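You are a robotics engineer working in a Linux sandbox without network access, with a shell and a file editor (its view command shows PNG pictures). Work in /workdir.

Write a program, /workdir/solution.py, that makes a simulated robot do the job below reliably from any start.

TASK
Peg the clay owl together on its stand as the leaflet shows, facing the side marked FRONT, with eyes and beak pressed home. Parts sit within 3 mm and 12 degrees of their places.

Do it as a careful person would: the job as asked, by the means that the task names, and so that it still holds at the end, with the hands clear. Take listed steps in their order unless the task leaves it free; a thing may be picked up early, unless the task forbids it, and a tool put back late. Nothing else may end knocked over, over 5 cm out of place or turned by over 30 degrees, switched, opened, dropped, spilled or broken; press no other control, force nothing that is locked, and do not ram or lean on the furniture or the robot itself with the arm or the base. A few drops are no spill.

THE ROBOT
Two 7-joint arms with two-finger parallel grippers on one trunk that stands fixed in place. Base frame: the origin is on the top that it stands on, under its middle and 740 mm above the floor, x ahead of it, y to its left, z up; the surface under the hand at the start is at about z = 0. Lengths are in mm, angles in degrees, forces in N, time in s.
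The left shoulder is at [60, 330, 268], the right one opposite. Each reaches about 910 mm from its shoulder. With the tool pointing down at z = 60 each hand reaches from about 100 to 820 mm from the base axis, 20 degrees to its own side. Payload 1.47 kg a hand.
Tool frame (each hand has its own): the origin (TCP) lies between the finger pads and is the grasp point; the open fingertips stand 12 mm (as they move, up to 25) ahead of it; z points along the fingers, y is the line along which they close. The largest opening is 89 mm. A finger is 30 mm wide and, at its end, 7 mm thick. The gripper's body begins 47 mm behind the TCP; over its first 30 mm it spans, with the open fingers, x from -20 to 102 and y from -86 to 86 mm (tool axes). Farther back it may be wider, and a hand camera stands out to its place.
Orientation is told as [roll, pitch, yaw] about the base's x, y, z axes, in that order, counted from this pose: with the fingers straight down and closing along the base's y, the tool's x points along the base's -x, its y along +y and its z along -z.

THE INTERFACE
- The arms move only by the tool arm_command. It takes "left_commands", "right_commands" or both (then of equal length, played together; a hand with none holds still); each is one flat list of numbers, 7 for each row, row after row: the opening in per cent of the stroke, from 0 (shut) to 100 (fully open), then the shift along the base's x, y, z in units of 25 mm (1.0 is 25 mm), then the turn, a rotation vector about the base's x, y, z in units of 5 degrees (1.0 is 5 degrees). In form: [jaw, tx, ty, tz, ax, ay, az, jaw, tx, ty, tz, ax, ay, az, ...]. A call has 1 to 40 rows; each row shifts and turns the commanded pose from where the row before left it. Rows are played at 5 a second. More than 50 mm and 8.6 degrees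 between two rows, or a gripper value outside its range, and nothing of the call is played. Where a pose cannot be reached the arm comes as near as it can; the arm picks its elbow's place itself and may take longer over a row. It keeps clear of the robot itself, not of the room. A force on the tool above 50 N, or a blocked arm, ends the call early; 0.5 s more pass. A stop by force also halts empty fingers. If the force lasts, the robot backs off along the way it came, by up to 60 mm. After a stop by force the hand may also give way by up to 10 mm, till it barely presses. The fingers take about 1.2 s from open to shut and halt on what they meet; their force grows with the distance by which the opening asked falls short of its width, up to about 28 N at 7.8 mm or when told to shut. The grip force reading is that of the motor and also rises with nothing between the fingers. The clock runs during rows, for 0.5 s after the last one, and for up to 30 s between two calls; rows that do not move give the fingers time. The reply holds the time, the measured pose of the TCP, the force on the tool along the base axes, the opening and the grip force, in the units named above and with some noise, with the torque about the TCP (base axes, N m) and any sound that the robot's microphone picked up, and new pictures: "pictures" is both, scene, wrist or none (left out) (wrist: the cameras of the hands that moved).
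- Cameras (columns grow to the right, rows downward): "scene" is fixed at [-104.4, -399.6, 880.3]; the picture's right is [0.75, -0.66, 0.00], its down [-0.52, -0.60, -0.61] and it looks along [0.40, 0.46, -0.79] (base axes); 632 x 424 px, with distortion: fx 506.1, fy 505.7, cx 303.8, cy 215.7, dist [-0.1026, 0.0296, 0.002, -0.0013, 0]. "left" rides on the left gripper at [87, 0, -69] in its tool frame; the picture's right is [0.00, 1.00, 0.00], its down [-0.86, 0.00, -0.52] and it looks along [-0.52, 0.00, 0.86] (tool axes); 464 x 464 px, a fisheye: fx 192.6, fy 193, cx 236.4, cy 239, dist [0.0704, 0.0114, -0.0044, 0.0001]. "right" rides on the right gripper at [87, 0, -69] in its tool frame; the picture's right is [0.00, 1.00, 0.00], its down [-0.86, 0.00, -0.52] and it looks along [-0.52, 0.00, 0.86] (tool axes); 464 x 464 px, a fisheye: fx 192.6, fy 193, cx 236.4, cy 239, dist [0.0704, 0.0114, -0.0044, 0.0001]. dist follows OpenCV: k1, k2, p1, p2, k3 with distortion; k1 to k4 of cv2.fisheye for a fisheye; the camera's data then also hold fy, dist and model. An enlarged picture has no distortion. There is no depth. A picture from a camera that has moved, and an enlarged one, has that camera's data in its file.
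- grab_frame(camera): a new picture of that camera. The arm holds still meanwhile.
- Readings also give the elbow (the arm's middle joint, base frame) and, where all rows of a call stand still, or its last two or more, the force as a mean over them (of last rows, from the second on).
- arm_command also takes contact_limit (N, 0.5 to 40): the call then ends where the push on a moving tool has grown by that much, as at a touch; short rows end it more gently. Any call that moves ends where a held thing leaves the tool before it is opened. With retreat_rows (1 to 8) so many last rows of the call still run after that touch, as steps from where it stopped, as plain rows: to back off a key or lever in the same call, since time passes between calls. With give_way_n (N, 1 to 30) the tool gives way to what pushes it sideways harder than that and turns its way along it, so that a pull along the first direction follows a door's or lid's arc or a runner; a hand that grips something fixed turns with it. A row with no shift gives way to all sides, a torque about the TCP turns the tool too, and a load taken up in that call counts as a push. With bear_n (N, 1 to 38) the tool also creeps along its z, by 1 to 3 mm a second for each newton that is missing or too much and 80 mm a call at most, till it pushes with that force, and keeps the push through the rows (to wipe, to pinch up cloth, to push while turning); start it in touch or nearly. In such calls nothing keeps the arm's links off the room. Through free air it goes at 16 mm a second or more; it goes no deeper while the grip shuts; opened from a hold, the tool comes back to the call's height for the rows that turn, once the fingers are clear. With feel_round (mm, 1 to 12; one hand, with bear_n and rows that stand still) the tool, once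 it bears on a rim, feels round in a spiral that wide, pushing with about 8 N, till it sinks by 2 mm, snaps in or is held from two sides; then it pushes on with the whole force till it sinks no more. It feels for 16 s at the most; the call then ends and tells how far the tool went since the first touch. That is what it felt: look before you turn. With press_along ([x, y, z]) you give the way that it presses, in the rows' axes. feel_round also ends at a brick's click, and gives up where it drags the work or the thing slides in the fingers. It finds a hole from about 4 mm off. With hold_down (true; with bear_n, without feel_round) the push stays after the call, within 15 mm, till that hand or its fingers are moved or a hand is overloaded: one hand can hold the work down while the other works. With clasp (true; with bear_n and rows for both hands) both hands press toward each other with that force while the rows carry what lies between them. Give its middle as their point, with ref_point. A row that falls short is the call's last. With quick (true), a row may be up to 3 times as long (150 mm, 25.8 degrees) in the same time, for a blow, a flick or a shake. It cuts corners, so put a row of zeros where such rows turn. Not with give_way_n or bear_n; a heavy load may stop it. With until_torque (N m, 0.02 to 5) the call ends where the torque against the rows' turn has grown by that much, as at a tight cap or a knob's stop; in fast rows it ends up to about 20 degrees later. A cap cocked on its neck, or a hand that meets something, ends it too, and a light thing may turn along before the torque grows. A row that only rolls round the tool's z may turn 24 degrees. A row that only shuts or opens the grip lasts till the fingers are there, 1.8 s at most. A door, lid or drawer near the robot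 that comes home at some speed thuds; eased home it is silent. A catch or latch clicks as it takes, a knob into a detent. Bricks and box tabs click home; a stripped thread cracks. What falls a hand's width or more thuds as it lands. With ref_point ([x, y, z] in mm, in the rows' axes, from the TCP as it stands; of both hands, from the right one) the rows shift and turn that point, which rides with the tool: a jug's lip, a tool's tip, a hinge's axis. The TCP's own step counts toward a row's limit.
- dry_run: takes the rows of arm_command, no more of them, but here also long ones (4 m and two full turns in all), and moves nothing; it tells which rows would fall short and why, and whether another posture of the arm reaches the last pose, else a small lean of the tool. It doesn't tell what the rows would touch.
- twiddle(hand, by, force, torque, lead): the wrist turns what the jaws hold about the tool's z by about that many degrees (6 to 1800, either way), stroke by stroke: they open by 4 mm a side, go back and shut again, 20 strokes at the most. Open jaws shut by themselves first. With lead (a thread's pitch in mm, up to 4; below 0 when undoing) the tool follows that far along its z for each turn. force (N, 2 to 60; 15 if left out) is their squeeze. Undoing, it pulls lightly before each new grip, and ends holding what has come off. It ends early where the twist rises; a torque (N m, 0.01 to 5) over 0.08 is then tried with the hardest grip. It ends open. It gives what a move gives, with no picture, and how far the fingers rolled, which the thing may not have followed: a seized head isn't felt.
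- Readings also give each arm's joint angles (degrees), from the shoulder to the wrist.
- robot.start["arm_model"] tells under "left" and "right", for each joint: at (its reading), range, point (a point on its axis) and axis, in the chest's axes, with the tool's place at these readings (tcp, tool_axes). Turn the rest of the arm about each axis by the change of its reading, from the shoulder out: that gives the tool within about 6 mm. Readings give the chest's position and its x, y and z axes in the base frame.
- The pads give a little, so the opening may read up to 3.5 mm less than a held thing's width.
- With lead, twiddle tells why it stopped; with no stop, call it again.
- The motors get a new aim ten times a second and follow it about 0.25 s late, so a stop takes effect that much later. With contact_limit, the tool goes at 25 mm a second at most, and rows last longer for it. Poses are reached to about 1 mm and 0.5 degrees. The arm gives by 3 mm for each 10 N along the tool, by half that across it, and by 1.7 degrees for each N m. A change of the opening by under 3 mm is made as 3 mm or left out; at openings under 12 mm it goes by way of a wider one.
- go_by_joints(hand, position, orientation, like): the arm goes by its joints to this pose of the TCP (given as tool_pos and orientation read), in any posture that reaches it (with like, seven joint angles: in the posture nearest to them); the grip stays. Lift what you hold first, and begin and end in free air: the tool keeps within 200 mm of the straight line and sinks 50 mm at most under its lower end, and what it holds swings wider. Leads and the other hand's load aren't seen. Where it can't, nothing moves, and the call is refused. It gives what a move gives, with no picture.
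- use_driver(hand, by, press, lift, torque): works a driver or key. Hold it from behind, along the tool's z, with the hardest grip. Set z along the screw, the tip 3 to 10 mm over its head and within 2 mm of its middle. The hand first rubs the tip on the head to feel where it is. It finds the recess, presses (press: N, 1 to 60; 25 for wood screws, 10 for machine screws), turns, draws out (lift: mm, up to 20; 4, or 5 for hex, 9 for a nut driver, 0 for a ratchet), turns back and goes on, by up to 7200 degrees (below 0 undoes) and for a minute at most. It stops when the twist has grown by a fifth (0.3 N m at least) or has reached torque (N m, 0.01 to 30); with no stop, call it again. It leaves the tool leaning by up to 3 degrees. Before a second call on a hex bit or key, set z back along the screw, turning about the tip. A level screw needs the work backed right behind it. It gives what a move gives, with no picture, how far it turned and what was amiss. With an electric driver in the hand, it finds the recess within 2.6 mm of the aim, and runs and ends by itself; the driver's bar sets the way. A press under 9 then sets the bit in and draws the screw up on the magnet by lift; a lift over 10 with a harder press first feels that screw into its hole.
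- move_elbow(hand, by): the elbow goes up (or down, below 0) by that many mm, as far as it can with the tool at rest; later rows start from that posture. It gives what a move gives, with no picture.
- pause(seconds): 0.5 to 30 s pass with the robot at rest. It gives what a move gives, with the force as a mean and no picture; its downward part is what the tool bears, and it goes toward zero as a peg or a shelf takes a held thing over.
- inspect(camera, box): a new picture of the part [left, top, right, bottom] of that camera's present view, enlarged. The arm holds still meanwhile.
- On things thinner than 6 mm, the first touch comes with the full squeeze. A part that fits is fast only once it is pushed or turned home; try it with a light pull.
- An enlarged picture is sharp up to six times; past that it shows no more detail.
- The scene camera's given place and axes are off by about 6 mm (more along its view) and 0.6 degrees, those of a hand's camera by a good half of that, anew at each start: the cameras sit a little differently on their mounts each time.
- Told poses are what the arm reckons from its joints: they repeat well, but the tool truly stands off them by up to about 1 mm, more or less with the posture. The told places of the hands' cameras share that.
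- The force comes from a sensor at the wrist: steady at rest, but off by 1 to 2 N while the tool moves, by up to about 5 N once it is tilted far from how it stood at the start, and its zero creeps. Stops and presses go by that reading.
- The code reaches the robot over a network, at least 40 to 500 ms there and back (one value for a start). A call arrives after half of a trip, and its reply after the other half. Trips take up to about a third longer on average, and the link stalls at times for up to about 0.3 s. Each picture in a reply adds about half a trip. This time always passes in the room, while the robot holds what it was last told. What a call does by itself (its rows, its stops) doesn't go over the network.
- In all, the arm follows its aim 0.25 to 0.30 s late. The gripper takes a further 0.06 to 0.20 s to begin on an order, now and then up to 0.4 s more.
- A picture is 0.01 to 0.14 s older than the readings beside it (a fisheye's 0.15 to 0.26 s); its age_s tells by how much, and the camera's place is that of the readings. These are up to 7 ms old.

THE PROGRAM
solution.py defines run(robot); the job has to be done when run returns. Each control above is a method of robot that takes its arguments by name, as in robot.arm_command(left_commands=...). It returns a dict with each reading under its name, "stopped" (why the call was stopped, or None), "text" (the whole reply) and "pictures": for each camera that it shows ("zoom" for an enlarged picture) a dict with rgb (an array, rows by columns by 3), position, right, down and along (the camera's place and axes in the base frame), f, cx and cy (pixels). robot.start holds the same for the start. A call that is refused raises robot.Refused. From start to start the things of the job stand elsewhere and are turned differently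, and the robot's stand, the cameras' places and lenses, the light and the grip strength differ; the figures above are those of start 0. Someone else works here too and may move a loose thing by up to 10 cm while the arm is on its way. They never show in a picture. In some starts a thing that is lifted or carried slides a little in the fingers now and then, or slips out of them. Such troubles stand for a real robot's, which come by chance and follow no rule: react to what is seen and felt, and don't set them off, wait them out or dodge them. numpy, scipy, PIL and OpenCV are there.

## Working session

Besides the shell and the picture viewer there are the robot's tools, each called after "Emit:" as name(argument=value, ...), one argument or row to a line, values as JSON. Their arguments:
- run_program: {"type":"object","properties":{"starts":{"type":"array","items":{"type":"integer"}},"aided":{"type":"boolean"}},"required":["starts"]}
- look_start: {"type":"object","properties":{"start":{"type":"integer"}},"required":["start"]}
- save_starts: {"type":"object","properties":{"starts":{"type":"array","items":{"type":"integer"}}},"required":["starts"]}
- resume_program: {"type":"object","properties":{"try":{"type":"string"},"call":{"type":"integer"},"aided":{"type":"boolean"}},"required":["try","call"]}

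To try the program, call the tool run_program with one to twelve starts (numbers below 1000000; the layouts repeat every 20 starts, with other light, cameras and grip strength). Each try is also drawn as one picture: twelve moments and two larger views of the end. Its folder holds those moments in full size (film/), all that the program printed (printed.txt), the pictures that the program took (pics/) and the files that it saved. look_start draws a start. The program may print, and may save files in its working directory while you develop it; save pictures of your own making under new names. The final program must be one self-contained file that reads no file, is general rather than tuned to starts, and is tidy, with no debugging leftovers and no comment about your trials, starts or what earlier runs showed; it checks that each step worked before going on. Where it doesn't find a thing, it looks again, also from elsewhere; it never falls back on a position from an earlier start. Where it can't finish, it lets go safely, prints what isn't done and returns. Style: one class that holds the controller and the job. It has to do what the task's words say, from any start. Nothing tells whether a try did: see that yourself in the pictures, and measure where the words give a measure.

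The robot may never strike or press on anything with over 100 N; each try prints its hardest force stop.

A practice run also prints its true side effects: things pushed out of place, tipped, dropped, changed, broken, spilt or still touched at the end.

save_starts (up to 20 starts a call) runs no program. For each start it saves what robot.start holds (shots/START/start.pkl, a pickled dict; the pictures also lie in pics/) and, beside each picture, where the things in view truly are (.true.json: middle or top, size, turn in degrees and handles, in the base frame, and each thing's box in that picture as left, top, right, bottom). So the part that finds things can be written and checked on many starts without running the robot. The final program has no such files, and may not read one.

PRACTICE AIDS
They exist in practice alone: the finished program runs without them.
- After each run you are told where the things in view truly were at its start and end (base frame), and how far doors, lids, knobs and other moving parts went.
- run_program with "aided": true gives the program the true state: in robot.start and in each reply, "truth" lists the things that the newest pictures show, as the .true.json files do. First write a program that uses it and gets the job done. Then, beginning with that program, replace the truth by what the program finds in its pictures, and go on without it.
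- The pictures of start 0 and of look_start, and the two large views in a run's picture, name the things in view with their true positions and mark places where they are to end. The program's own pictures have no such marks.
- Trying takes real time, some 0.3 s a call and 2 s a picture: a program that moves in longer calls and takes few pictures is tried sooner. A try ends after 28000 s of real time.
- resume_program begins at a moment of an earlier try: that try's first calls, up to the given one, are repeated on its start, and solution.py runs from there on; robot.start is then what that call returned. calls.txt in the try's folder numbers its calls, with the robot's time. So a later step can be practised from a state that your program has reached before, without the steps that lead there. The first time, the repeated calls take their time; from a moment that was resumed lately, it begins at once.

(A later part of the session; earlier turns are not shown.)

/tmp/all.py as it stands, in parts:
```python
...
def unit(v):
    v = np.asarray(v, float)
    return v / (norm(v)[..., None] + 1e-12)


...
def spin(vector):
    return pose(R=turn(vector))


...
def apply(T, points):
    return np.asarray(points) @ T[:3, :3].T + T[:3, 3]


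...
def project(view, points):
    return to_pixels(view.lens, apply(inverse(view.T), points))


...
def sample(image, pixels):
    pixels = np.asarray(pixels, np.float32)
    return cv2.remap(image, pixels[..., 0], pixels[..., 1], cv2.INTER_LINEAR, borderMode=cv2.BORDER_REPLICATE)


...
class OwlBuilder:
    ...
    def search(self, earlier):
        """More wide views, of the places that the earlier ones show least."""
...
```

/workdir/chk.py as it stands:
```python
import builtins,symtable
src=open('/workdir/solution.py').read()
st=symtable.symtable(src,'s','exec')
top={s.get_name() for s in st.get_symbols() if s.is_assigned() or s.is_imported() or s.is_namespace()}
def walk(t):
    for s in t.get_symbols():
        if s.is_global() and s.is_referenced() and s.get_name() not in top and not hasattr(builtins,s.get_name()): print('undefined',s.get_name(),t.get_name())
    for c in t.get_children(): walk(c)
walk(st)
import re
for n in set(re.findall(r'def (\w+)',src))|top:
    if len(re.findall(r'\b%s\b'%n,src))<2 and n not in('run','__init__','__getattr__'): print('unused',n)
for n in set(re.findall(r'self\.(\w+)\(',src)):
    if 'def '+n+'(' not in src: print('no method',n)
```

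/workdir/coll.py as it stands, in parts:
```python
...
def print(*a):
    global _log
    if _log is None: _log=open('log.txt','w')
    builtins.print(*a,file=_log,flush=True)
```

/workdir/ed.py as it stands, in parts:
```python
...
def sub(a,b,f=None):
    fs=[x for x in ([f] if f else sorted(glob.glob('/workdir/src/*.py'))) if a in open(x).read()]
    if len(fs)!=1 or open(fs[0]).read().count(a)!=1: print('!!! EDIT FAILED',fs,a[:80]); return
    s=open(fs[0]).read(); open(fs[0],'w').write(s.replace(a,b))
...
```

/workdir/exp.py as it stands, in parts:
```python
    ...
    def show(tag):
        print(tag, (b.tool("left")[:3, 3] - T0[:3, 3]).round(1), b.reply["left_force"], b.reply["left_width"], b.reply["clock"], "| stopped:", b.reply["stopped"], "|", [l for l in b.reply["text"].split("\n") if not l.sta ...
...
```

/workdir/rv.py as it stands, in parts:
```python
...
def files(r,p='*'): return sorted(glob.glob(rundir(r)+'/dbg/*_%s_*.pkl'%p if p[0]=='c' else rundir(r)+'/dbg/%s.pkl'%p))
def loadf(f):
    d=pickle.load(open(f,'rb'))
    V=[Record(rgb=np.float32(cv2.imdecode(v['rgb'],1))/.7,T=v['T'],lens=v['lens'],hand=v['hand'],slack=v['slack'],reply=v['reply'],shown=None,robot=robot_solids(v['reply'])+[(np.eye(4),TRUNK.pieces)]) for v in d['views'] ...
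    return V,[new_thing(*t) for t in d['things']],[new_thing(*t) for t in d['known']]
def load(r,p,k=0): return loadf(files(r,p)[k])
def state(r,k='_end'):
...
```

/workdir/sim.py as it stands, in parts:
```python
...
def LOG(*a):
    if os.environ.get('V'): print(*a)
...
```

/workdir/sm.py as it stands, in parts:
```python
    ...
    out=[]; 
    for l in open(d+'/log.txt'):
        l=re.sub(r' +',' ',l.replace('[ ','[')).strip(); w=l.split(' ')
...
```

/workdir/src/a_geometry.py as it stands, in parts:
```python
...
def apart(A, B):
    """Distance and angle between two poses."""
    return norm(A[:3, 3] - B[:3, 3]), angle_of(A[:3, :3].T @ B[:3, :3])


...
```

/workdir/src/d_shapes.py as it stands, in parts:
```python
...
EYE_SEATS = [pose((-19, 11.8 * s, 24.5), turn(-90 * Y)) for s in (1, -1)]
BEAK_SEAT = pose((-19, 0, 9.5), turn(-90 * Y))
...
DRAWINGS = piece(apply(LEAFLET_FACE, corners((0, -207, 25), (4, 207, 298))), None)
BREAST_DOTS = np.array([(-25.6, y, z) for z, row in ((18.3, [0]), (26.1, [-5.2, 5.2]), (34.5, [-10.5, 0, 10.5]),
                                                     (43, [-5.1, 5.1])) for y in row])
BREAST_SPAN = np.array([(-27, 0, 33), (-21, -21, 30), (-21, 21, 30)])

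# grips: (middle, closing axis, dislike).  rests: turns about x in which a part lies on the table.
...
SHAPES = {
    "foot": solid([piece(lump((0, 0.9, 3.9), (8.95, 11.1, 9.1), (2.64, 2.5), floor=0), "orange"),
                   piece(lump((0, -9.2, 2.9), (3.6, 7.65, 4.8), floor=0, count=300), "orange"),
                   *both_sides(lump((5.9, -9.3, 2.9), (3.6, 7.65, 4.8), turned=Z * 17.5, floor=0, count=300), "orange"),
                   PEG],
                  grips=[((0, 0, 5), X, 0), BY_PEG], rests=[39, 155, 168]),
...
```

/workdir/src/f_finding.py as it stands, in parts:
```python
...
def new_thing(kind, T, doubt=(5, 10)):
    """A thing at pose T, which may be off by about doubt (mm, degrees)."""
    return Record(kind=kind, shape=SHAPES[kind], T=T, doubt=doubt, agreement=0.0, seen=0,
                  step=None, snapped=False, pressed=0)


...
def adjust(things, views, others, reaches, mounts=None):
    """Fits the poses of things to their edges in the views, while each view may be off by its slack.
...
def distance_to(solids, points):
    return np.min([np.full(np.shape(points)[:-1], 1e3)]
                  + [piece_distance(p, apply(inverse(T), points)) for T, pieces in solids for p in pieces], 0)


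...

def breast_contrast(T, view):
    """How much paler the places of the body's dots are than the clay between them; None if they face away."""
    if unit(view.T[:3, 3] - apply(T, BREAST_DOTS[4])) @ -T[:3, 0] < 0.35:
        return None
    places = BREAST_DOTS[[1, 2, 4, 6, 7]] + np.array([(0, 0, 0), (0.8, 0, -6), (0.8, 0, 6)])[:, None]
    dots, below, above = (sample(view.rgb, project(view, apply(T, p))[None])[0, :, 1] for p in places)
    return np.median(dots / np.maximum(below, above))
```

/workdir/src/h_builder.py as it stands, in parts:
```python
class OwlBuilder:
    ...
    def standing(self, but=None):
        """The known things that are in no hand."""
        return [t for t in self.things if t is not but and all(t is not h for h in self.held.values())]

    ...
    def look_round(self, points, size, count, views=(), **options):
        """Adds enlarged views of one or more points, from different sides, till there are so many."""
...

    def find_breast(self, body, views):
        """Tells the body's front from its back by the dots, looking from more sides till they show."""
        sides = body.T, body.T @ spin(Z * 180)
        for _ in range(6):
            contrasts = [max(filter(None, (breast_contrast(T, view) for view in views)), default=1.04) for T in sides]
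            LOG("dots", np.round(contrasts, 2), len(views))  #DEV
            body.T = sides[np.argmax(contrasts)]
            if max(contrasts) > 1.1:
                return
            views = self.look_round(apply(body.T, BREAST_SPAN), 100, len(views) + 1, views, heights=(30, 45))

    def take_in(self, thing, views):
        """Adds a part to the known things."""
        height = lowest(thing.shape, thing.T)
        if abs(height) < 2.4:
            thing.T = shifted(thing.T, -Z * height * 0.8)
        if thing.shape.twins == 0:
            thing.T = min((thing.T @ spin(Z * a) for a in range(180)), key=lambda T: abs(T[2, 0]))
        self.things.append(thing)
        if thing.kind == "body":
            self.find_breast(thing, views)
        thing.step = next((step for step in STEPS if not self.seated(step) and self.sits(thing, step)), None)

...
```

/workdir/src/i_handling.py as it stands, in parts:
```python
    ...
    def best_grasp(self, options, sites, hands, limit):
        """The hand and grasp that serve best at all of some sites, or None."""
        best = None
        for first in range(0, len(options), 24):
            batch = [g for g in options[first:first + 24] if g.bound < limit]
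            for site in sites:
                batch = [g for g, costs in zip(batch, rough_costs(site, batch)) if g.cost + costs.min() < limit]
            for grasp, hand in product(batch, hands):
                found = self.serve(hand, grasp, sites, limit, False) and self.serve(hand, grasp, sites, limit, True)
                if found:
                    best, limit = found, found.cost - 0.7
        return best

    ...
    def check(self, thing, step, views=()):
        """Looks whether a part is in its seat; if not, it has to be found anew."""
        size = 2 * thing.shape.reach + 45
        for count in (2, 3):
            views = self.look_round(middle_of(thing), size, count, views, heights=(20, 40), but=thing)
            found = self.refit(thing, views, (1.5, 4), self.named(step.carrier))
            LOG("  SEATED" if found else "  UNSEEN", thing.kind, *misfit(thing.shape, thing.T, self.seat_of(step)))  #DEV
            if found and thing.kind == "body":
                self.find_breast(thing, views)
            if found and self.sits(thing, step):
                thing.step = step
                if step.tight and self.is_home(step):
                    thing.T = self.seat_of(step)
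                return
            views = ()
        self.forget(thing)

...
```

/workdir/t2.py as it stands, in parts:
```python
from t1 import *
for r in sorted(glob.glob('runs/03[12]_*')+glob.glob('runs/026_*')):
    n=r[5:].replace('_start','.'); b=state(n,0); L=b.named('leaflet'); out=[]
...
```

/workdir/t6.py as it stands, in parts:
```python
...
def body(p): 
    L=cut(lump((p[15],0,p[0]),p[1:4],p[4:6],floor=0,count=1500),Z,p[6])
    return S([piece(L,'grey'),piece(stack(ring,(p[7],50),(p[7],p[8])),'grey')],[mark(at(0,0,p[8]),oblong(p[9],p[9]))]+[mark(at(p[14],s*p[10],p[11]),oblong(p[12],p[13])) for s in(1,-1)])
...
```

```bash
cd /workdir; cat > t3.py <<'E'
from rv import *
HOLES=np.array([s[:3,3] for s in EYE_SEATS+[BEAK_SEAT]])
def con(T,view):
    if unit(view.T[:3,3]-apply(T,HOLES.mean(0)))@-T[:3,0]<.35: return None
    places=HOLES+np.array([(0,0,0),(0,0,-5),(0,0,5)])[:,None]
    d,b,a=(sample(view.rgb,project(view,apply(T,p))[None])[0,:,1] for p in places)
    return np.median(np.minimum(a,b)/d)
for r in sorted(glob.glob('runs/03[12]_*')+glob.glob('runs/02[67]_*')):
    n=r[5:].replace('_start','.'); o=[]
    hs=files(n,'*_head')
    import re
    m=re.search(r'(c\d+) +SEATED head',open(r+'/log.txt').read())
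    for f in files(n,'*_examine')+(files(n,m.group(1))[-1:] if m else []):
        d=pickle.load(open(f,'rb'))
        if d['things'][0][0]!='head': continue
        V,T,K=loadf(f); s=[]
        for yaw in (0,180):
            t=new_thing('head',T[0].T@spin(Z*yaw)); adjust([t],V,[k for k in K if k.kind!='head'],(3.5,2.5,1.5,1,.7,.5))
            s.append('%.2f/%.1f'%(t.agreement,max(filter(None,(con(t.T,v) for v in V)),default=0)))
        if float(s[0][:4])>.4: o.append(f[-11:-10]+' '+' '.join(s))
    print(n,' | '.join(o),flush=True)
E
python3 t3.py
```

```text
026.201 e 0.97/0.0 0.74/0.9 | 8 1.00/3.1 0.80/0.9
026.203 e 0.99/0.0 0.73/0.9 | 8 0.99/3.1 0.83/1.0
026.204 e 0.98/0.0 0.71/0.9 | 7 1.00/3.5 0.83/1.0
026.211 e 0.95/0.0 0.72/0.8 | 9 0.98/8.3 0.82/1.0
026.212 e 0.98/0.0 0.59/0.0 | 8 0.99/4.4 0.91/0.0
026.213 e 0.95/3.7 0.71/0.0 | 8 0.99/3.2 0.81/0.9
026.216 e 0.99/0.0 0.68/0.0 | 3 0.99/3.7 0.90/0.0
026.219 e 0.97/0.0 0.66/0.9 | 7 1.00/3.1 0.85/1.0
027.303 e 0.98/0.0 0.71/0.0
027.310 e 0.96/0.0 0.72/0.0 | 3 1.00/6.1 0.82/1.0
027.311 e 0.98/0.0 0.71/0.0 | 2 0.99/4.6 0.84/0.9
027.316 e 0.99/0.0 0.52/0.0 | 6 0.98/3.2 0.75/0.0
027.317 e 0.97/0.0 0.71/0.9 | 0 0.96/11.3 0.79/0.9
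027.319 e 0.95/0.0 0.66/0.0 | 2 1.00/3.5 0.75/0.0
031.403 e 0.96/0.0 0.68/0.8 | 5 0.98/4.7 0.79/1.0
031.405 e 0.98/0.0 0.67/0.9 | 4 0.99/7.3 0.81/1.0
031.406 e 0.93/3.1 0.68/0.0 | 2 0.99/3.1 0.82/0.9
031.410 e 0.98/0.0 0.61/0.0 | 5 0.99/4.4 0.81/1.0
031.414 e 0.99/0.0 0.65/0.9 | 5 0.94/5.1 0.84/0.0
031.417 e 0.96/0.0 0.72/0.9 | 8 0.98/36.1 0.81/1.0
031.418 e 0.98/0.0 0.75/0.9 | 0 0.96/0.0 0.73/1.0
032.500 e 0.98/0.0 0.70/0.9
032.501 e 0.99/0.0 0.82/0.9 | e 0.99/0.0 0.73/0.9 | 1 0.99/3.1 0.83/1.0
032.503 e 0.98/0.0 0.69/0.0
032.507 e 0.94/0.0 0.70/0.9 | e 0.92/0.0 0.64/0.9 | 1 1.00/3.1 0.83/1.0
032.508 e 0.97/0.0 0.69/0.9 | e 0.95/0.0 0.98/49.3 | 5 0.68/1.0 0.94/0.0
032.509 e 0.99/0.0 0.72/0.9 | e 0.98/69.1 0.98/0.0 | 4 0.98/0.0 0.68/1.0
032.515 e 0.96/0.0 0.71/0.9 | 1 0.99/0.0 0.70/1.0
```

```bash
cd /workdir; grep -n "BREAST\|breast" src/*.py devtail.py sim.py| cut -c1-150; python3 - <<'E'
from ed import *
sub('''BREAST_DOTS = np.array([(-25.6, y, z) for z, row in ((18.3, [0]), (26.1, [-5.2, 5.2]), (34.5, [-10.5, 0, 10.5]),
                                                     (43, [-5.1, 5.1])) for y in row])
BREAST_SPAN = np.array([(-27, 0, 33), (-21, -21, 30), (-21, 21, 30)])
''','''FRONT_MARKS = {  # kind: (its pale dots or dark holes, the power of the brightness by which they stand out alike)
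    "body": (np.c_[[-25.6] * 5, (-5.2, 5.2, 0, -5.1, 5.1), (26.1, 26.1, 34.5, 43, 43)], 1),
    "head": (np.array(EYE_SEATS + [BEAK_SEAT])[:, :3, 3], -0.125),
}
FRONT_SPAN = np.array([(-27, 0, 33), (-21, -21, 30), (-21, 21, 30)])
''')
sub('''def breast_contrast(T, view):
    """How much paler the places of the body's dots are than the clay between them; None if they face away."""
    if unit(view.T[:3, 3] - apply(T, BREAST_DOTS[4])) @ -T[:3, 0] < 0.35:
        return None
    places = BREAST_DOTS[[1, 2, 4, 6, 7]] + np.array([(0, 0, 0), (0.8, 0, -6), (0.8, 0, 6)])[:, None]
    dots, below, above = (sample(view.rgb, project(view, apply(T, p))[None])[0, :, 1] for p in places)
    return np.median(dots / np.maximum(below, above))
''','''def front_contrast(thing, view):
    """How much the body's dots or the head's holes stand out from the clay between them; None if they face away."""
    (marks, power), T = FRONT_MARKS[thing.kind], thing.T
    if unit(view.T[:3, 3] - apply(T, marks.mean(0))) @ -T[:3, 0] < 0.35:
        return None
    places = apply(T, marks + np.array([(0, 0, 0), (0.8, 0, -6), (0.8, 0, 6)])[:, None])
    at, below, above = np.maximum(sample(view.rgb, project(view, places))[..., 1], 1) ** power
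    return np.median(at / np.maximum(below, above))
''')
sub('''    def find_breast(self, body, views):
        """Tells the body's front from its back by the dots, looking from more sides till they show."""
        sides = body.T, body.T @ spin(Z * 180)
        for _ in range(6):
            contrasts = [max(filter(None, (breast_contrast(T, view) for view in views)), default=1.04) for T in sides]
            LOG("dots", np.round(contrasts, 2), len(views))  #DEV
            body.T = sides[np.argmax(contrasts)]
            if max(contrasts) > 1.1:
                return
            views = self.look_round(apply(body.T, BREAST_SPAN), 100, len(views) + 1, views, heights=(30, 45))

    def take_in(self, thing, views):
        """Adds a part to the known things."""
        height''','''    def find_front(self, thing, views):
        """Tells the front of a bare body or head by its outline, dots or holes, looking round till they show."""
        if thing.kind not in FRONT_MARKS or any(t.step and t.step.carrier == thing.kind for t in self.things):
            return
        sides = [new_thing(thing.kind, thing.T @ spin(Z * yaw)) for yaw in (0, 180)]
        for side in sides if thing.kind == "head" else ():
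            adjust([side], views, self.standing(thing), (3.5, 2.5, 1.5, 1, 0.7, 0.5))
        sides[0].T, fits = thing.T, np.array([side.agreement for side in sides])
        for _ in range(6):
            contrasts = [max(filter(None, (front_contrast(s, view) for view in views)), default=1.04) for s in sides]
            LOG("front", thing.kind, np.round(contrasts, 2), fits, len(views))  #DEV
            thing.T = sides[np.argmax(contrasts + fits / 2)].T
            if max(contrasts) > 1.1 or np.ptp(fits) > 0.15:
                return
            views = self.look_round(apply(thing.T, FRONT_SPAN), 100, len(views) + 1, views, heights=(30, 45))

    def take_in(self, thing, views):
        """Adds a part to the known things."""
        self.things.append(thing)
        self.find_front(thing, views)
        height''')
sub('''        self.things.append(thing)
        if thing.kind == "body":
            self.find_breast(thing, views)
''','')
sub('''            if found and thing.kind == "body":
                self.find_breast(thing, views)
''','''            if found:
                self.find_front(thing, views)
''')
E
sed -n 1,58p src/e_vision.py | grep -n -A12 "def project\|def sample"; grep -n -A3 "def apply" src/a_geometry.py; grep -n -A3 "def standing" src/h_builder.py
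cat > t4.py <<'E'
from rv import *
import re
print('span in head', distance_to([(np.eye(4),SHAPES['head'].pieces)],FRONT_SPAN))
for r in sorted(glob.glob('runs/03[12]_*')):
    n=r[5:].replace('_start','.'); o=[]; b=state(n,0)
    ms=[re.search(r'(c\d+) +SEATED '+k,open(r+'/log.txt').read()) for k in ('head','body')]
    for f in files(n,'*_examine')+[files(n,m.group(1))[-1] for m in ms if m]:
        d=pickle.load(open(f,'rb'))
        if d['things'][0][0] not in FRONT_MARKS: continue
        V,T,K=loadf(f); t=T[0]; adjust([t],V,[k for k in K if k.kind!=t.kind],(.5,))
        if t.agreement<.5: continue
        s=''
        for yaw in (0,180):
            u=new_thing(t.kind,t.T@spin(Z*yaw)); b.things=[k for k in K if k.kind!=t.kind]+[u]; cnt=[0]
            if yaw: adjust([u],V,b.standing(u),(3.5,2.5,1.5,1,.7,.5))
            def lr(p,s,c,views,**k): cnt[0]+=1; return views
            b.look_round=lr; b.find_front(u,V); s+=('=' if apart(u.T,t.T)[1]<20 else 'X')+('+' if cnt[0] else '')
        o.append(t.kind[0]+s)
    print(n,*o,flush=True)
E
python3 t4.py
```

```text
src/d_shapes.py:25:BREAST_DOTS = np.array([(-25.6, y, z) for z, row in ((18.3, [0]), (26.1, [-5.2, 5.2]), (34.5, [-10.5, 0, 10.5]),
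src/d_shapes.py:27:BREAST_SPAN = np.array([(-27, 0, 33), (-21, -21, 30), (-21, 21, 30)])
src/f_finding.py:275:def breast_contrast(T, view):
src/f_finding.py:277:    if unit(view.T[:3, 3] - apply(T, BREAST_DOTS[4])) @ -T[:3, 0] < 0.35:
src/f_finding.py:279:    places = BREAST_DOTS[[1, 2, 4, 6, 7]] + np.array([(0, 0, 0), (0.8, 0, -6), (0.8, 0, 6)])[:, None]
src/h_builder.py:520:    def find_breast(self, body, views):
src/h_builder.py:524:            contrasts = [max(filter(None, (breast_contrast(T, view) for view in views)), default=1.04) for T in sides]
src/h_builder.py:529:            views = self.look_round(apply(body.T, BREAST_SPAN), 100, len(views) + 1, views, heights=(30, 45))
src/h_builder.py:540:            self.find_breast(thing, views)
src/i_handling.py:583:                self.find_breast(thing, views)
44:def sample(image, pixels):
45-    pixels = np.asarray(pixels, np.float32)
46-    return cv2.remap(image, pixels[..., 0], pixels[..., 1], cv2.INTER_LINEAR, borderMode=cv2.BORDER_REPLICATE)
47-
48-
49-def rim_points(points, pixels, spacing):
50-    """Evenly spaced points on the outline of a convex piece, and their outward normals in the picture."""
51-    hull = cv2.convexHull(pixels.astype(np.float32), returnPoints=False)[:, 0]
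52-    after = np.roll(hull, -1)
53-    sides = pixels[after] - pixels[hull]
54-    ends = np.cumsum(norm(sides))
55-    count = int(np.clip(ends[-1] / spacing, 10, 160))
56-    along = (np.arange(count) + 0.5) * ends[-1] / count
68:def apply(T, points):
69-    return np.asarray(points) @ T[:3, :3].T + T[:3, 3]
70-
71-
98:    def standing(self, but=None):
99-        """The known things that are in no hand."""
100-        return [t for t in self.things if t is not but and all(t is not h for h in self.held.values())]
101-
span in head [8. 2. 2.]
031.403 b== h== h== b==
031.405 h== b=+X+ b=+=+
031.406 h== bX+X+ h== b==
031.410 h== b=+X+ h==
031.414
031.417 h== b=+=+ h==
031.418 b=+X+ h==
032.500 h== bXX
032.501 h== bXX h==
032.503 h== bXX bXX b=+X+ b=+X+ b=+X+ b=+X+ b=+X+ b=+X+ b=+X+ b=+X+ b=+X+ b=+X+ b== b=+X+ b=+X+ b=+X+ bXX b== bXX
032.507 h== b=+X+ h== b=+=+
032.508 h== b=+=+ hXX hXX b==
032.509 bX+X+ h== h== h== b==
032.515 h== b=+=+ h==
```

```bash
cd /workdir; cat build.py; python3 build.py final; python3 chk.py; awk 'length>120' solution.py; python3 build.py resume runs/032_start508/state6.pkl
```

```text
"build.py [final | resume STATE.pkl]"
import glob,sys,re
s=''.join(open(f).read() for f in sorted(glob.glob('/workdir/src/[a-z]_*.py')))
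if sys.argv[1:2]==['final']:
    out=[]
    for l in s.split('\n'):
        if '#DEV:' in l: out.append(re.match(' *',l)[0]+l.split('#DEV:')[1])
        elif '#DEV' not in l: out.append(l)
    s='\n'.join(out)
else:
    s+=open('/workdir/devtail.py').read()+'RESUME = %r\n'%(open(sys.argv[2],'rb').read() if sys.argv[1:2]==['resume'] else None)
open('/workdir/solution.py','w').write(s);compile(s,'s','exec');print(len(s.split('\n')),'lines')
2636 lines
2748 lines
```

Emit:
resume_program(
  try="032_start508",
  call=394,
)

```text
start 508: the program ran to its end; ended at 1632 s after 290 calls; force stops 0; side effects: none; picture: runs/033_start508/film.png
truly, at the start (base frame, mm): owl body middle [245.0, 190.0, 33.0], turned 179.0 degrees; owl head middle [231.0, 319.0, 20.0], turned -100.0 degrees; ear tuft middle [464.0, -59.0, 6.0], turned 92.0 degrees; owl foot middle [230.0, -12.0, 8.0], turned -159.0 degrees; owl wing middle [442.0, 11.0, 20.0], turned 38.0 degrees; ear tuft middle [343.0, -102.0, 6.0], turned -107.0 degrees; owl foot middle [162.0, 64.0, 8.0], turned -177.0 degrees; owl wing middle [207.0, 84.0, 6.0], turned 101.0 degrees; owl tail middle [444.0, -121.0, 6.0], turned 26.0 degrees; owl eye middle [217.0, -198.0, 21.0], turned -83.0 degrees; owl eye middle [173.0, -366.0, 11.0], turned 17.0 degrees; owl beak middle [264.0, -192.0, 26.0], turned -83.0 degrees; tall peg block middle [423.0, 250.0, 27.0], turned -90.0 degrees; owl leaflet middle [623.0, 76.0, 133.0], turned -92.0 degrees; low peg block middle [236.0, -170.0, 11.0], turned -83.0 degrees
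truly, at the end (base frame, mm): owl body middle [360.0, 50.0, 69.0], turned -90.0 degrees; owl head middle [363.0, 50.0, 122.0], turned -91.0 degrees; ear tuft middle [360.0, 36.0, 146.0], turned 89.0 degrees; owl foot middle [322.0, 67.0, 37.0], turned -110.0 degrees; owl wing middle [360.0, 27.0, 73.0], turned -90.0 degrees; ear tuft middle [361.0, 63.0, 146.0], turned 89.0 degrees; owl foot middle [323.0, 33.0, 37.0], turned -70.0 degrees; owl wing middle [360.0, 74.0, 73.0], turned 91.0 degrees; owl tail middle [394.0, 50.0, 46.0], turned -90.0 degrees; owl eye middle [342.0, 62.0, 126.0], turned 89.0 degrees; owl eye middle [342.0, 39.0, 126.0], turned -91.0 degrees; owl beak middle [338.0, 50.0, 111.0], turned -91.0 degrees; tall peg block middle [423.0, 250.0, 27.0], turned -90.0 degrees; low peg block middle [237.0, -170.0, 11.0], turned -83.0 degrees
The owl is pegged together.
```

```bash
cd /workdir; grep -n "front\|examine" runs/033_start508/log.txt | cut -c1-160; python3 build.py resume runs/032_start509/state11.pkl
```

```text
5: 557 c23 examine [242.33 435.44  25.74] grey 2217 2 ('head', 0.99, array([245.86, 435.63,  26.85]), 89, 5.0)
6: 557 c23 front head [1.04 1.39] [0.99 0.98] 2
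20: 626 c61 front head [1.71 1.  ] [0.97 0.8 ] 2
2748 lines
```

Emit:
resume_program(
  try="032_start509",
  call=1178,
)

```text
start 509: the program ran to its end; ended at 2939 s after 183 calls; force stops 0; side effects: none; picture: runs/034_start509/film.png
truly, at the start (base frame, mm): owl body middle [223.0, 57.0, 33.0], turned -96.0 degrees; owl head middle [268.0, 372.0, 20.0], turned -69.0 degrees; ear tuft middle [482.0, 127.0, 6.0], turned 62.0 degrees; owl foot middle [238.0, -347.0, 8.0], turned -177.0 degrees; owl wing middle [211.0, 172.0, 6.0], turned -58.0 degrees; ear tuft middle [134.0, 14.0, 6.0], turned 170.0 degrees; owl foot middle [447.0, -123.0, 8.0], turned -13.0 degrees; owl wing middle [248.0, -42.0, 6.0], turned 145.0 degrees; owl tail middle [177.0, -103.0, 6.0], turned 94.0 degrees; owl eye middle [318.0, -225.0, 21.0], turned -90.0 degrees; owl eye middle [318.0, -275.0, 21.0], turned -90.0 degrees; owl beak middle [365.0, -225.0, 26.0], turned -90.0 degrees; low peg block middle [340.0, -200.0, 11.0], turned -90.0 degrees; owl leaflet middle [625.0, 60.0, 133.0], turned -90.0 degrees
truly, at the end (base frame, mm): owl body middle [360.0, 50.0, 69.0], turned -91.0 degrees; owl head middle [363.0, 50.0, 122.0], turned -90.0 degrees; ear tuft middle [360.0, 37.0, 146.0], turned -90.0 degrees; owl foot middle [322.0, 67.0, 37.0], turned -110.0 degrees; owl wing middle [359.0, 26.0, 73.0], turned -91.0 degrees; ear tuft middle [360.0, 64.0, 146.0], turned -90.0 degrees; owl foot middle [322.0, 33.0, 37.0], turned -71.0 degrees; owl wing middle [360.0, 73.0, 73.0], turned 89.0 degrees; owl tail middle [394.0, 50.0, 46.0], turned 90.0 degrees; owl eye middle [342.0, 38.0, 126.0], turned -90.0 degrees; owl eye middle [342.0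, 62.0, 126.0], turned 90.0 degrees; owl beak middle [338.0, 50.0, 111.0], turned -90.0 degrees; low peg block middle [340.0, -200.0, 11.0], turned -90.0 degrees
The owl is pegged together.
```

```bash
cd /workdir; cp -r src old/src_j; python3 build.py final; python3 chk.py; awk 'length>120' solution.py; grep -n "#" solution.py | cut -c1-170; grep -n -i "open(\|pickle\|LOG\|SHOW(\|traceback\|truth\|^class \|^import\|^from\|print(" solution.py | grep -v "np.log" | cut -c1-150; head -30 solution.py
```

```text
2636 lines
16:# ---------------------------------------------------------------- poses and cameras
148:# ---------------------------------------------------------------- the arms
150:# The right arm with all joints at zero, from its shoulder; the left arm is its mirror image.
157:LINK_SHAPES = {  # link: (radius, centre line)
166:WRIST_BALLS = np.array([[0, 0, -215, 58], [0, 0, -275, 60]])  # in the tool's axes, with room to spare
167:ARM_GIVE = np.array([0.13, 0.13, 0.28])  # mm for each N
168:SELF_GAPS = [(8, (0, 2), 42), (8, (3, 5), 30), (6, (0, 2), 30), (5, (0, 2), 22)]  # closer, the arm swerves of itself
169:MEETING_GAPS = [(8, 6, 30), (6, 8, 30), (6, 6, 42)]  # between the arms, up to these links, while the hands meet
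354:# ---------------------------------------------------------------- shapes
500:# A pegged part has its origin at the root of its peg, which points along -z and is widest along x.
501:# Body, head and stand have theirs at the foot of their axis, and their front toward -x.
514:FRONT_MARKS = {  # kind: (its pale dots or dark holes, the power of the brightness by which they stand out alike)
520:# grips: (middle, closing axis, dislike).  rests: turns about x in which a part lies on the table.
570:FINGER_SIDES = solid([piece(corners((-1, -1, -1), (1, 1, 1)), None)],  # of the wide open hand, facing its camera
581:# The leaflet's order.  Each part slides so far along its seat's z onto the thing that carries it.
590:# ---------------------------------------------------------------- seeing
592:TABLE_TINT = np.array([-0.27, -0.11])  # log of red and of blue over green, where the grey clay has none
815:# ---------------------------------------------------------------- finding things in pictures
818:OUTLINE_SWELL = 0.15  # an outline may show so much too wide or too narrow all round
819:FOOTPRINTS = {  # kind: (height, middle, size, turns) of the patch that it shows from above
1097:# ---------------------------------------------------------------- grasps
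1109:                                   (3, 4, 5, 6.5, 8.5, 12, 18))))  # aside from a pad's middle, and back from its tip
1356:    # ------------------------------------------------------------ readings and plain moves
1425:    # ------------------------------------------------------------ keeping clear
1620:    # ------------------------------------------------------------ looking
1683:    # ------------------------------------------------------------ learning what is where
1930:    # ------------------------------------------------------------ planning grasps
2127:    # ------------------------------------------------------------ handling parts
2381:    # ------------------------------------------------------------ putting the owl together
2:from functools import lru_cache, partial
3:from itertools import combinations, product
4:from types import SimpleNamespace as Record
6:import cv2
7:import numpy as np
8:from scipy.spatial import ConvexHull, cKDTree
9:from scipy.spatial.transform import Rotation
592:TABLE_TINT = np.array([-0.27, -0.11])  # log of red and of blue over green, where the grey clay has none
601:    return logs[..., 0] - logs[..., 1], logs[..., 2] - logs[..., 1], rgb[..., 1]
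758:        mask = cv2.morphologyEx(mask, cv2.MORPH_OPEN, np.ones((5, 5), np.uint8))
937:    green = cv2.morphologyEx(green.astype(np.uint8), cv2.MORPH_OPEN, np.ones((9, 9), np.uint8))
969:        cv2.morphologyEx(mask.astype(np.uint8), cv2.MORPH_OPEN, np.ones((2, 2), np.uint8)))
1004:        mask = light < 0.45 * cv2.morphologyEx(light, cv2.MORPH_CLOSE, wide)
1007:    mask = cv2.morphologyEx(np.uint8(mask), cv2.MORPH_CLOSE, outer) & ~covered(view, view.robot, 3)
1338:class OwlBuilder:
2622:            print(f"Interrupted by {fault!r}")
2631:        print("Not done: " + ", ".join(left) if left else "The owl is pegged together.")
"""Pegs the clay owl together on its stand.  Lengths are in mm, angles in degrees, forces in N."""
from functools import lru_cache, partial
from itertools import combinations, product
from types import SimpleNamespace as Record

import cv2
import numpy as np
from scipy.spatial import ConvexHull, cKDTree
from scipy.spatial.transform import Rotation

X, Y, Z = np.eye(3)
HANDS = ("left", "right")
OTHER = {"left": "right", "right": "left"}


# ---------------------------------------------------------------- poses and cameras

def norm(v):
    return np.linalg.norm(v, axis=-1)


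def unit(v):
    v = np.asarray(v, float)
    return v / (norm(v)[..., None] + 1e-12)


def turn(vector):
    """Rotation matrix of a rotation vector in degrees."""
    return cv2.Rodrigues(np.radians(np.asarray(vector, float)))[0]
```

```bash
cd /workdir; ls runs | tail -4; cp solution.py /tmp/prev.py; python3 build.py final; cmp solution.py /tmp/prev.py && echo same; grep -c "DEV\|INJECT\|RESUME" solution.py; md5sum solution.py; df -h . | tail -1; free -m | head -2; ps aux | grep -c "[p]ython3"
```

```text
032_start509
032_start515
033_start508
034_start509
2636 lines
same
0
7d601dd54af0bf84a9601a9770c866bc  solution.py
/dev/vda        252G   11G   71G  14% /
               total        used        free      shared  buff/cache   available
Mem:            3984         388        3612          13         216        3596
1
```

Emit:
run_program(
  starts=[620,621,622,623,624,625,626],
)

```text
start 620: the program ran to its end; ended at 1442 s after 696 calls; force stops 0; side effects: none; picture: runs/035_start620/film.png
truly, at the start (base frame, mm): owl body middle [307.0, 199.0, 33.0], turned 78.0 degrees; owl head middle [203.0, 206.0, 20.0], turned -68.0 degrees; ear tuft middle [467.0, -16.0, 6.0], turned -44.0 degrees; owl foot middle [471.0, 174.0, 8.0], turned -81.0 degrees; owl wing middle [513.0, 382.0, 6.0], turned -160.0 degrees; ear tuft middle [180.0, -306.0, 6.0], turned 5.0 degrees; owl foot middle [297.0, -208.0, 8.0], turned 119.0 degrees; owl wing middle [160.0, 75.0, 6.0], turned 119.0 degrees; owl tail middle [249.0, -97.0, 6.0], turned 86.0 degrees; owl eye middle [365.0, -234.0, 21.0], turned -83.0 degrees; owl eye middle [371.0, -283.0, 21.0], turned -83.0 degrees; owl beak middle [411.0, -228.0, 26.0], turned -83.0 degrees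; tall peg block middle [423.0, 250.0, 27.0], turned -90.0 degrees; owl leaflet middle [625.0, 82.0, 133.0], turned -90.0 degrees; low peg block middle [384.0, -206.0, 11.0], turned -83.0 degrees
truly, at the end (base frame, mm): owl body middle [360.0, 50.0, 69.0], turned -91.0 degrees; owl head middle [363.0, 50.0, 122.0], turned -91.0 degrees; ear tuft middle [361.0, 64.0, 146.0], turned 89.0 degrees; owl foot middle [323.0, 33.0, 37.0], turned -70.0 degrees; owl wing middle [359.0, 26.0, 73.0], turned -92.0 degrees; ear tuft middle [360.0, 36.0, 146.0], turned -91.0 degrees; owl foot middle [322.0, 67.0, 37.0], turned -110.0 degrees; owl wing middle [361.0, 74.0, 73.0], turned 90.0 degrees; owl eye middle [342.0, 38.0, 126.0], turned 89.0 degrees; owl eye middle [342.0, 62.0, 126.0], turned 89.0 degrees; owl beak middle [338.0, 50.0, 111.0], turned 89.0 degrees; low peg block middle [384.0, -206.0, 11.0], turned -83.0 degrees; tall peg block middle [423.0, 250.0, 27.0], turned -90.0 degrees
The owl is pegged together.

start 621: the program ran to its end; ended at 1390 s after 654 calls; force stops 0; side effects: none; picture: runs/035_start621/film.png
truly, at the start (base frame, mm): owl body middle [398.0, 326.0, 33.0], turned -21.0 degrees; owl head middle [288.0, 205.0, 20.0], turned -102.0 degrees; ear tuft middle [437.0, 120.0, 6.0], turned 174.0 degrees; owl foot middle [470.0, 54.0, 8.0], turned -116.0 degrees; owl wing middle [498.0, 135.0, 6.0], turned 109.0 degrees; ear tuft middle [150.0, 13.0, 6.0], turned -8.0 degrees; owl foot middle [244.0, -2.0, 8.0], turned 114.0 degrees; owl wing middle [102.0, 33.0, 6.0], turned -80.0 degrees; owl tail middle [215.0, -181.0, 6.0], turned -37.0 degrees; owl eye middle [308.0, -246.0, 21.0], turned -88.0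 degrees; owl eye middle [447.0, -431.0, 11.0], turned -73.0 degrees; owl beak middle [355.0, -244.0, 26.0], turned -88.0 degrees; tall peg block middle [423.0, 200.0, 27.0], turned -90.0 degrees; low peg block middle [329.0, -220.0, 11.0], turned -88.0 degrees; owl leaflet middle [629.0, 0.0, 133.0], turned -90.0 degrees
truly, at the end (base frame, mm): owl body middle [360.0, 0.0, 69.0], turned -90.0 degrees; owl head middle [363.0, 0.0, 122.0], turned -90.0 degrees; ear tuft middle [361.0, -13.0, 146.0], turned 90.0 degrees; owl foot middle [322.0, 17.0, 37.0], turned -110.0 degrees; owl wing middle [360.0, 23.0, 73.0], turned 90.0 degrees; ear tuft middle [361.0, 14.0, 146.0], turned -90.0 degrees; owl foot middle [323.0, -17.0, 37.0], turned -70.0 degrees; owl wing middle [360.0, -24.0, 73.0], turned -91.0 degrees; owl tail middle [394.0, 0.0, 46.0], turned -90.0 degrees; owl eye middle [342.0, 12.0, 126.0], turned 90.0 degrees; owl eye middle [342.0, -12.0, 126.0], turned -90.0 degrees; owl beak middle [338.0, 0.0, 111.0], turned 90.0 degrees; low peg block middle [329.0, -220.0, 11.0], turned -88.0 degrees; tall peg block middle [423.0, 200.0, 27.0], turned -90.0 degrees
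The owl is pegged together.

start 622: the program ran to its end; ended at 1427 s after 657 calls; force stops 0; side effects: none; picture: runs/035_start622/film.png
truly, at the start (base frame, mm): owl body middle [160.0, -42.0, 33.0], turned 89.0 degrees; owl head middle [228.0, 141.0, 20.0], turned -60.0 degrees; ear tuft middle [320.0, 119.0, 6.0], turned 128.0 degrees; owl foot middle [310.0, -163.0, 8.0], turned 69.0 degrees; owl wing middle [324.0, 30.0, 20.0], turned 66.0 degrees; ear tuft middle [434.0, -445.0, 6.0], turned 93.0 degrees; owl foot middle [210.0, -88.0, 8.0], turned -125.0 degrees; owl wing middle [395.0, -275.0, 6.0], turned 153.0 degrees; owl tail middle [428.0, -255.0, 6.0], turned -3.0 degrees; owl eye middle [205.0, -335.0, 21.0], turned -77.0 degrees; owl eye middle [207.0, -458.0, 7.0], turned -108.0 degrees; owl beak middle [251.0, -325.0, 26.0], turned -77.0 degrees; owl leaflet middle [612.0, -83.0, 133.0], turned -89.0 degrees; tall peg block middle [423.0, 150.0, 27.0], turned -90.0 degrees; low peg block middle [221.0, -306.0, 11.0], turned -77.0 degrees
truly, at the end (base frame, mm): owl body middle [360.0, -50.0, 69.0], turned -90.0 degrees; owl head middle [363.0, -50.0, 122.0], turned -90.0 degrees; ear tuft middle [360.0, -64.0, 146.0], turned -90.0 degrees; owl foot middle [323.0, -33.0, 37.0], turned -110.0 degrees; owl wing middle [360.0, -74.0, 73.0], turned -90.0 degrees; ear tuft middle [360.0, -37.0, 146.0], turned -90.0 degrees; owl foot middle [322.0, -67.0, 37.0], turned -70.0 degrees; owl wing middle [360.0, -27.0, 73.0], turned 90.0 degrees; owl tail middle [394.0, -50.0, 46.0], turned 90.0 degrees; owl eye middle [342.0, -38.0, 126.0], turned -90.0 degrees; owl eye middle [342.0, -62.0, 126.0], turned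 -90.0 degrees; owl beak middle [338.0, -50.0, 111.0], turned -90.0 degrees; low peg block middle [221.0, -306.0, 11.0], turned -77.0 degrees; tall peg block middle [423.0, 150.0, 27.0], turned -90.0 degrees
The owl is pegged together.

start 623: the program ran to its end; ended at 1535 s after 699 calls; force stops 0; side effects: none; picture: runs/035_start623/film.png
truly, at the start (base frame, mm): owl body middle [463.0, 293.0, 33.0], turned -52.0 degrees; owl head middle [167.0, 144.0, 20.0], turned -115.0 degrees; ear tuft middle [167.0, -116.0, 6.0], turned 11.0 degrees; owl foot middle [367.0, -126.0, 8.0], turned -113.0 degrees; owl wing middle [220.0, 25.0, 7.0], turned 119.0 degrees; ear tuft middle [194.0, -60.0, 6.0], turned -24.0 degrees; owl foot middle [457.0, -309.0, 8.0], turned 87.0 degrees; owl wing middle [252.0, 235.0, 6.0], turned 174.0 degrees; owl tail middle [327.0, -409.0, 6.0], turned -99.0 degrees; owl eye middle [268.0, -275.0, 21.0], turned -90.0 degrees; owl eye middle [143.0, -424.0, 11.0], turned 48.0 degrees; owl beak middle [315.0, -275.0, 26.0], turned -90.0 degrees; owl leaflet middle [536.0, -35.0, 133.0], turned -86.0 degrees; tall peg block middle [373.0, 200.0, 27.0], turned -90.0 degrees; low peg block middle [290.0, -250.0, 11.0], turned -90.0 degrees
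truly, at the end (base frame, mm): owl body middle [310.0, 0.0, 69.0], turned -90.0 degrees; owl head middle [313.0, 0.0, 122.0], turned -89.0 degrees; ear tuft middle [311.0, -14.0, 146.0], turned -90.0 degrees; owl foot middle [273.0, 17.0, 37.0], turned -110.0 degrees; owl wing middle [310.0, -24.0, 73.0], turned -92.0 degrees; ear tuft middle [310.0, 14.0, 146.0], turned -90.0 degrees; owl foot middle [273.0, -17.0, 37.0], turned -69.0 degrees; owl wing middle [310.0, 23.0, 73.0], turned 90.0 degrees; owl tail middle [344.0, 0.0, 46.0], turned -90.0 degrees; owl eye middle [292.0, 12.0, 126.0], turned -89.0 degrees; owl eye middle [292.0, -12.0, 126.0], turned 91.0 degrees; owl beak middle [288.0, 0.0, 111.0], turned 91.0 degrees; tall peg block middle [373.0, 200.0, 27.0], turned -90.0 degrees; owl leaflet middle [536.0, -35.0, 133.0], turned -86.0 degrees
The owl is pegged together.

start 624: the program ran to its end; ended at 1355 s after 599 calls; force stops 0; side effects: none; picture: runs/035_start624/film.png
truly, at the start (base frame, mm): owl body middle [144.0, 64.0, 33.0], turned 68.0 degrees; owl head middle [191.0, 328.0, 20.0], turned -91.0 degrees; ear tuft middle [389.0, -216.0, 6.0], turned -167.0 degrees; owl foot middle [415.0, -268.0, 8.0], turned 86.0 degrees; owl wing middle [501.0, 123.0, 8.0], turned -155.0 degrees; ear tuft middle [411.0, -68.0, 6.0], turned 163.0 degrees; owl foot middle [252.0, -36.0, 8.0], turned -67.0 degrees; owl wing middle [247.0, 72.0, 6.0], turned 38.0 degrees; owl tail middle [505.0, -369.0, 6.0], turned -63.0 degrees; owl eye middle [233.0, -197.0, 21.0], turned -109.0 degrees; owl eye middle [376.0, -306.0, 11.0], turned -102.0 degrees; owl beak middle [277.0, -212.0, 26.0], turned -109.0 degrees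; owl leaflet middle [629.0, 50.0, 133.0], turned -90.0 degrees; low peg block middle [261.0, -180.0, 11.0], turned -109.0 degrees; tall peg block middle [423.0, 250.0, 27.0], turned -90.0 degrees
truly, at the end (base frame, mm): owl body middle [360.0, 50.0, 69.0], turned -89.0 degrees; owl head middle [363.0, 50.0, 122.0], turned -91.0 degrees; ear tuft middle [360.0, 36.0, 146.0], turned 89.0 degrees; owl foot middle [323.0, 67.0, 37.0], turned -110.0 degrees; owl wing middle [360.0, 26.0, 73.0], turned -89.0 degrees; ear tuft middle [361.0, 64.0, 146.0], turned -90.0 degrees; owl foot middle [323.0, 33.0, 37.0], turned -68.0 degrees; owl wing middle [359.0, 74.0, 73.0], turned 91.0 degrees; owl eye middle [342.0, 39.0, 126.0], turned 89.0 degrees; owl eye middle [342.0, 62.0, 126.0], turned 90.0 degrees; owl beak middle [338.0, 50.0, 111.0], turned 90.0 degrees; tall peg block middle [423.0, 250.0, 27.0], turned -90.0 degrees
The owl is pegged together.

start 625: the program ran to its end; ended at 1623 s after 737 calls; force stops 0; side effects: none; picture: runs/035_start625/film.png
truly, at the start (base frame, mm): owl body middle [115.0, 131.0, 33.0], turned 47.0 degrees; owl head middle [195.0, 288.0, 20.0], turned -63.0 degrees; ear tuft middle [299.0, -129.0, 6.0], turned -115.0 degrees; owl foot middle [175.0, 21.0, 8.0], turned 124.0 degrees; owl wing middle [173.0, 497.0, 6.0], turned -116.0 degrees; ear tuft middle [377.0, -91.0, 6.0], turned -50.0 degrees; owl foot middle [450.0, 134.0, 12.0], turned -97.0 degrees; owl wing middle [368.0, -13.0, 6.0], turned -70.0 degrees; owl tail middle [205.0, 188.0, 6.0], turned -48.0 degrees; owl eye middle [125.0, -169.0, 21.0], turned -111.0 degrees; owl eye middle [215.0, -337.0, 11.0], turned 97.0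 degrees; owl beak middle [168.0, -186.0, 26.0], turned -111.0 degrees; tall peg block middle [373.0, 300.0, 27.0], turned -90.0 degrees; owl leaflet middle [579.0, 90.0, 133.0], turned -90.0 degrees; low peg block middle [154.0, -154.0, 11.0], turned -111.0 degrees
truly, at the end (base frame, mm): owl body middle [310.0, 100.0, 69.0], turned -88.0 degrees; owl head middle [313.0, 100.0, 122.0], turned -91.0 degrees; ear tuft middle [310.0, 87.0, 146.0], turned 88.0 degrees; owl foot middle [273.0, 83.0, 37.0], turned -70.0 degrees; owl wing middle [309.0, 124.0, 73.0], turned 92.0 degrees; ear tuft middle [310.0, 113.0, 146.0], turned -91.0 degrees; owl foot middle [272.0, 117.0, 37.0], turned -110.0 degrees; owl wing middle [311.0, 76.0, 73.0], turned -90.0 degrees; owl tail middle [344.0, 100.0, 46.0], turned 90.0 degrees; owl eye middle [292.0, 112.0, 126.0], turned -91.0 degrees; owl eye middle [292.0, 89.0, 126.0], turned 89.0 degrees; owl beak middle [288.0, 101.0, 111.0], turned 89.0 degrees; tall peg block middle [373.0, 300.0, 27.0], turned -90.0 degrees; owl leaflet middle [583.0, 90.0, 133.0], turned -90.0 degrees
The owl is pegged together.

start 626: the program ran to its end; ended at 1846 s after 788 calls; force stops 0; side effects: none; picture: runs/035_start626/film.png
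truly, at the start (base frame, mm): owl body middle [229.0, 139.0, 33.0], turned -178.0 degrees; owl head middle [264.0, 231.0, 20.0], turned -81.0 degrees; ear tuft middle [479.0, 35.0, 6.0], turned 59.0 degrees; owl foot middle [311.0, 174.0, 8.0], turned 110.0 degrees; owl wing middle [418.0, 416.0, 6.0], turned -114.0 degrees; ear tuft middle [509.0, -254.0, 6.0], turned -50.0 degrees; owl foot middle [203.0, -127.0, 8.0], turned 124.0 degrees; owl wing middle [284.0, 374.0, 6.0], turned -139.0 degrees; owl tail middle [200.0, -27.0, 6.0], turned 125.0 degrees; owl eye middle [325.0, -228.0, 21.0], turned -95.0 degrees; owl eye middle [428.0, -341.0, 11.0], turned 148.0 degrees; owl beak middle [372.0, -232.0, 26.0], turned -95.0 degrees; tall peg block middle [423.0, 250.0, 27.0], turned -90.0 degrees; owl leaflet middle [615.0, -1.0, 133.0], turned -89.0 degrees; low peg block middle [349.0, -205.0, 11.0], turned -95.0 degrees
truly, at the end (base frame, mm): owl body middle [360.0, 50.0, 69.0], turned -91.0 degrees; owl head middle [363.0, 50.0, 122.0], turned -90.0 degrees; ear tuft middle [361.0, 37.0, 146.0], turned 90.0 degrees; owl foot middle [323.0, 33.0, 37.0], turned -70.0 degrees; owl wing middle [361.0, 74.0, 73.0], turned 90.0 degrees; ear tuft middle [361.0, 63.0, 146.0], turned 90.0 degrees; owl foot middle [322.0, 67.0, 37.0], turned -110.0 degrees; owl wing middle [360.0, 26.0, 73.0], turned -91.0 degrees; owl tail middle [394.0, 50.0, 46.0], turned 90.0 degrees; owl eye middle [342.0, 38.0, 126.0], turned 90.0 degrees; owl eye middle [342.0, 62.0, 126.0], turned 90.0 degrees; owl beak middle [338.0, 50.0, 111.0], turned 90.0 degrees; tall peg block middle [423.0, 250.0, 27.0], turned -90.0 degrees; low peg block middle [349.0, -206.0, 11.0],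 turned -95.0 degrees; owl leaflet middle [615.0, -1.0, 133.0], turned -89.0 degrees
The owl is pegged together.
```

```bash
cd /workdir; cat > last.py <<'E'
"last.py RUN... -> v/a.jpg: last 4 zooms of each"
import sys,glob,cv2,numpy as np
rows=[]
for r in sys.argv[1:]:
    fs=sorted(glob.glob('runs/%s/pics/*zoom*.png'%r.replace('.','_start')),key=lambda f:int(f.split('/')[-1].split('_')[0]))[-4:]
    ims=[cv2.resize(cv2.imread(f),(360,360),interpolation=cv2.INTER_AREA) for f in fs]
    cv2.putText(ims[0],r,(4,18),0,.6,(255,255,255),1); rows.append(np.hstack(ims))
cv2.imwrite('v/a.jpg',np.vstack(rows))
E
python3 last.py 035.620 035.624; ls runs/035_start620; tail -3 runs/035_start620/calls.txt; cut -d' ' -f4- runs/035_start62*/calls.txt | cut -c1-60 | sort | uniq -c | sort -rn | head
```

```text
calls.txt
film
film.png
pics
printed.txt
solution.py
694 1429.3 s inspect
695 1437.2 s arm_command
696 1441.6 s arm_command
   2993 arm_command
   1290 inspect
    228 dry_run
    206 grab_frame
    113 pause
```

View /workdir/v/a.jpg

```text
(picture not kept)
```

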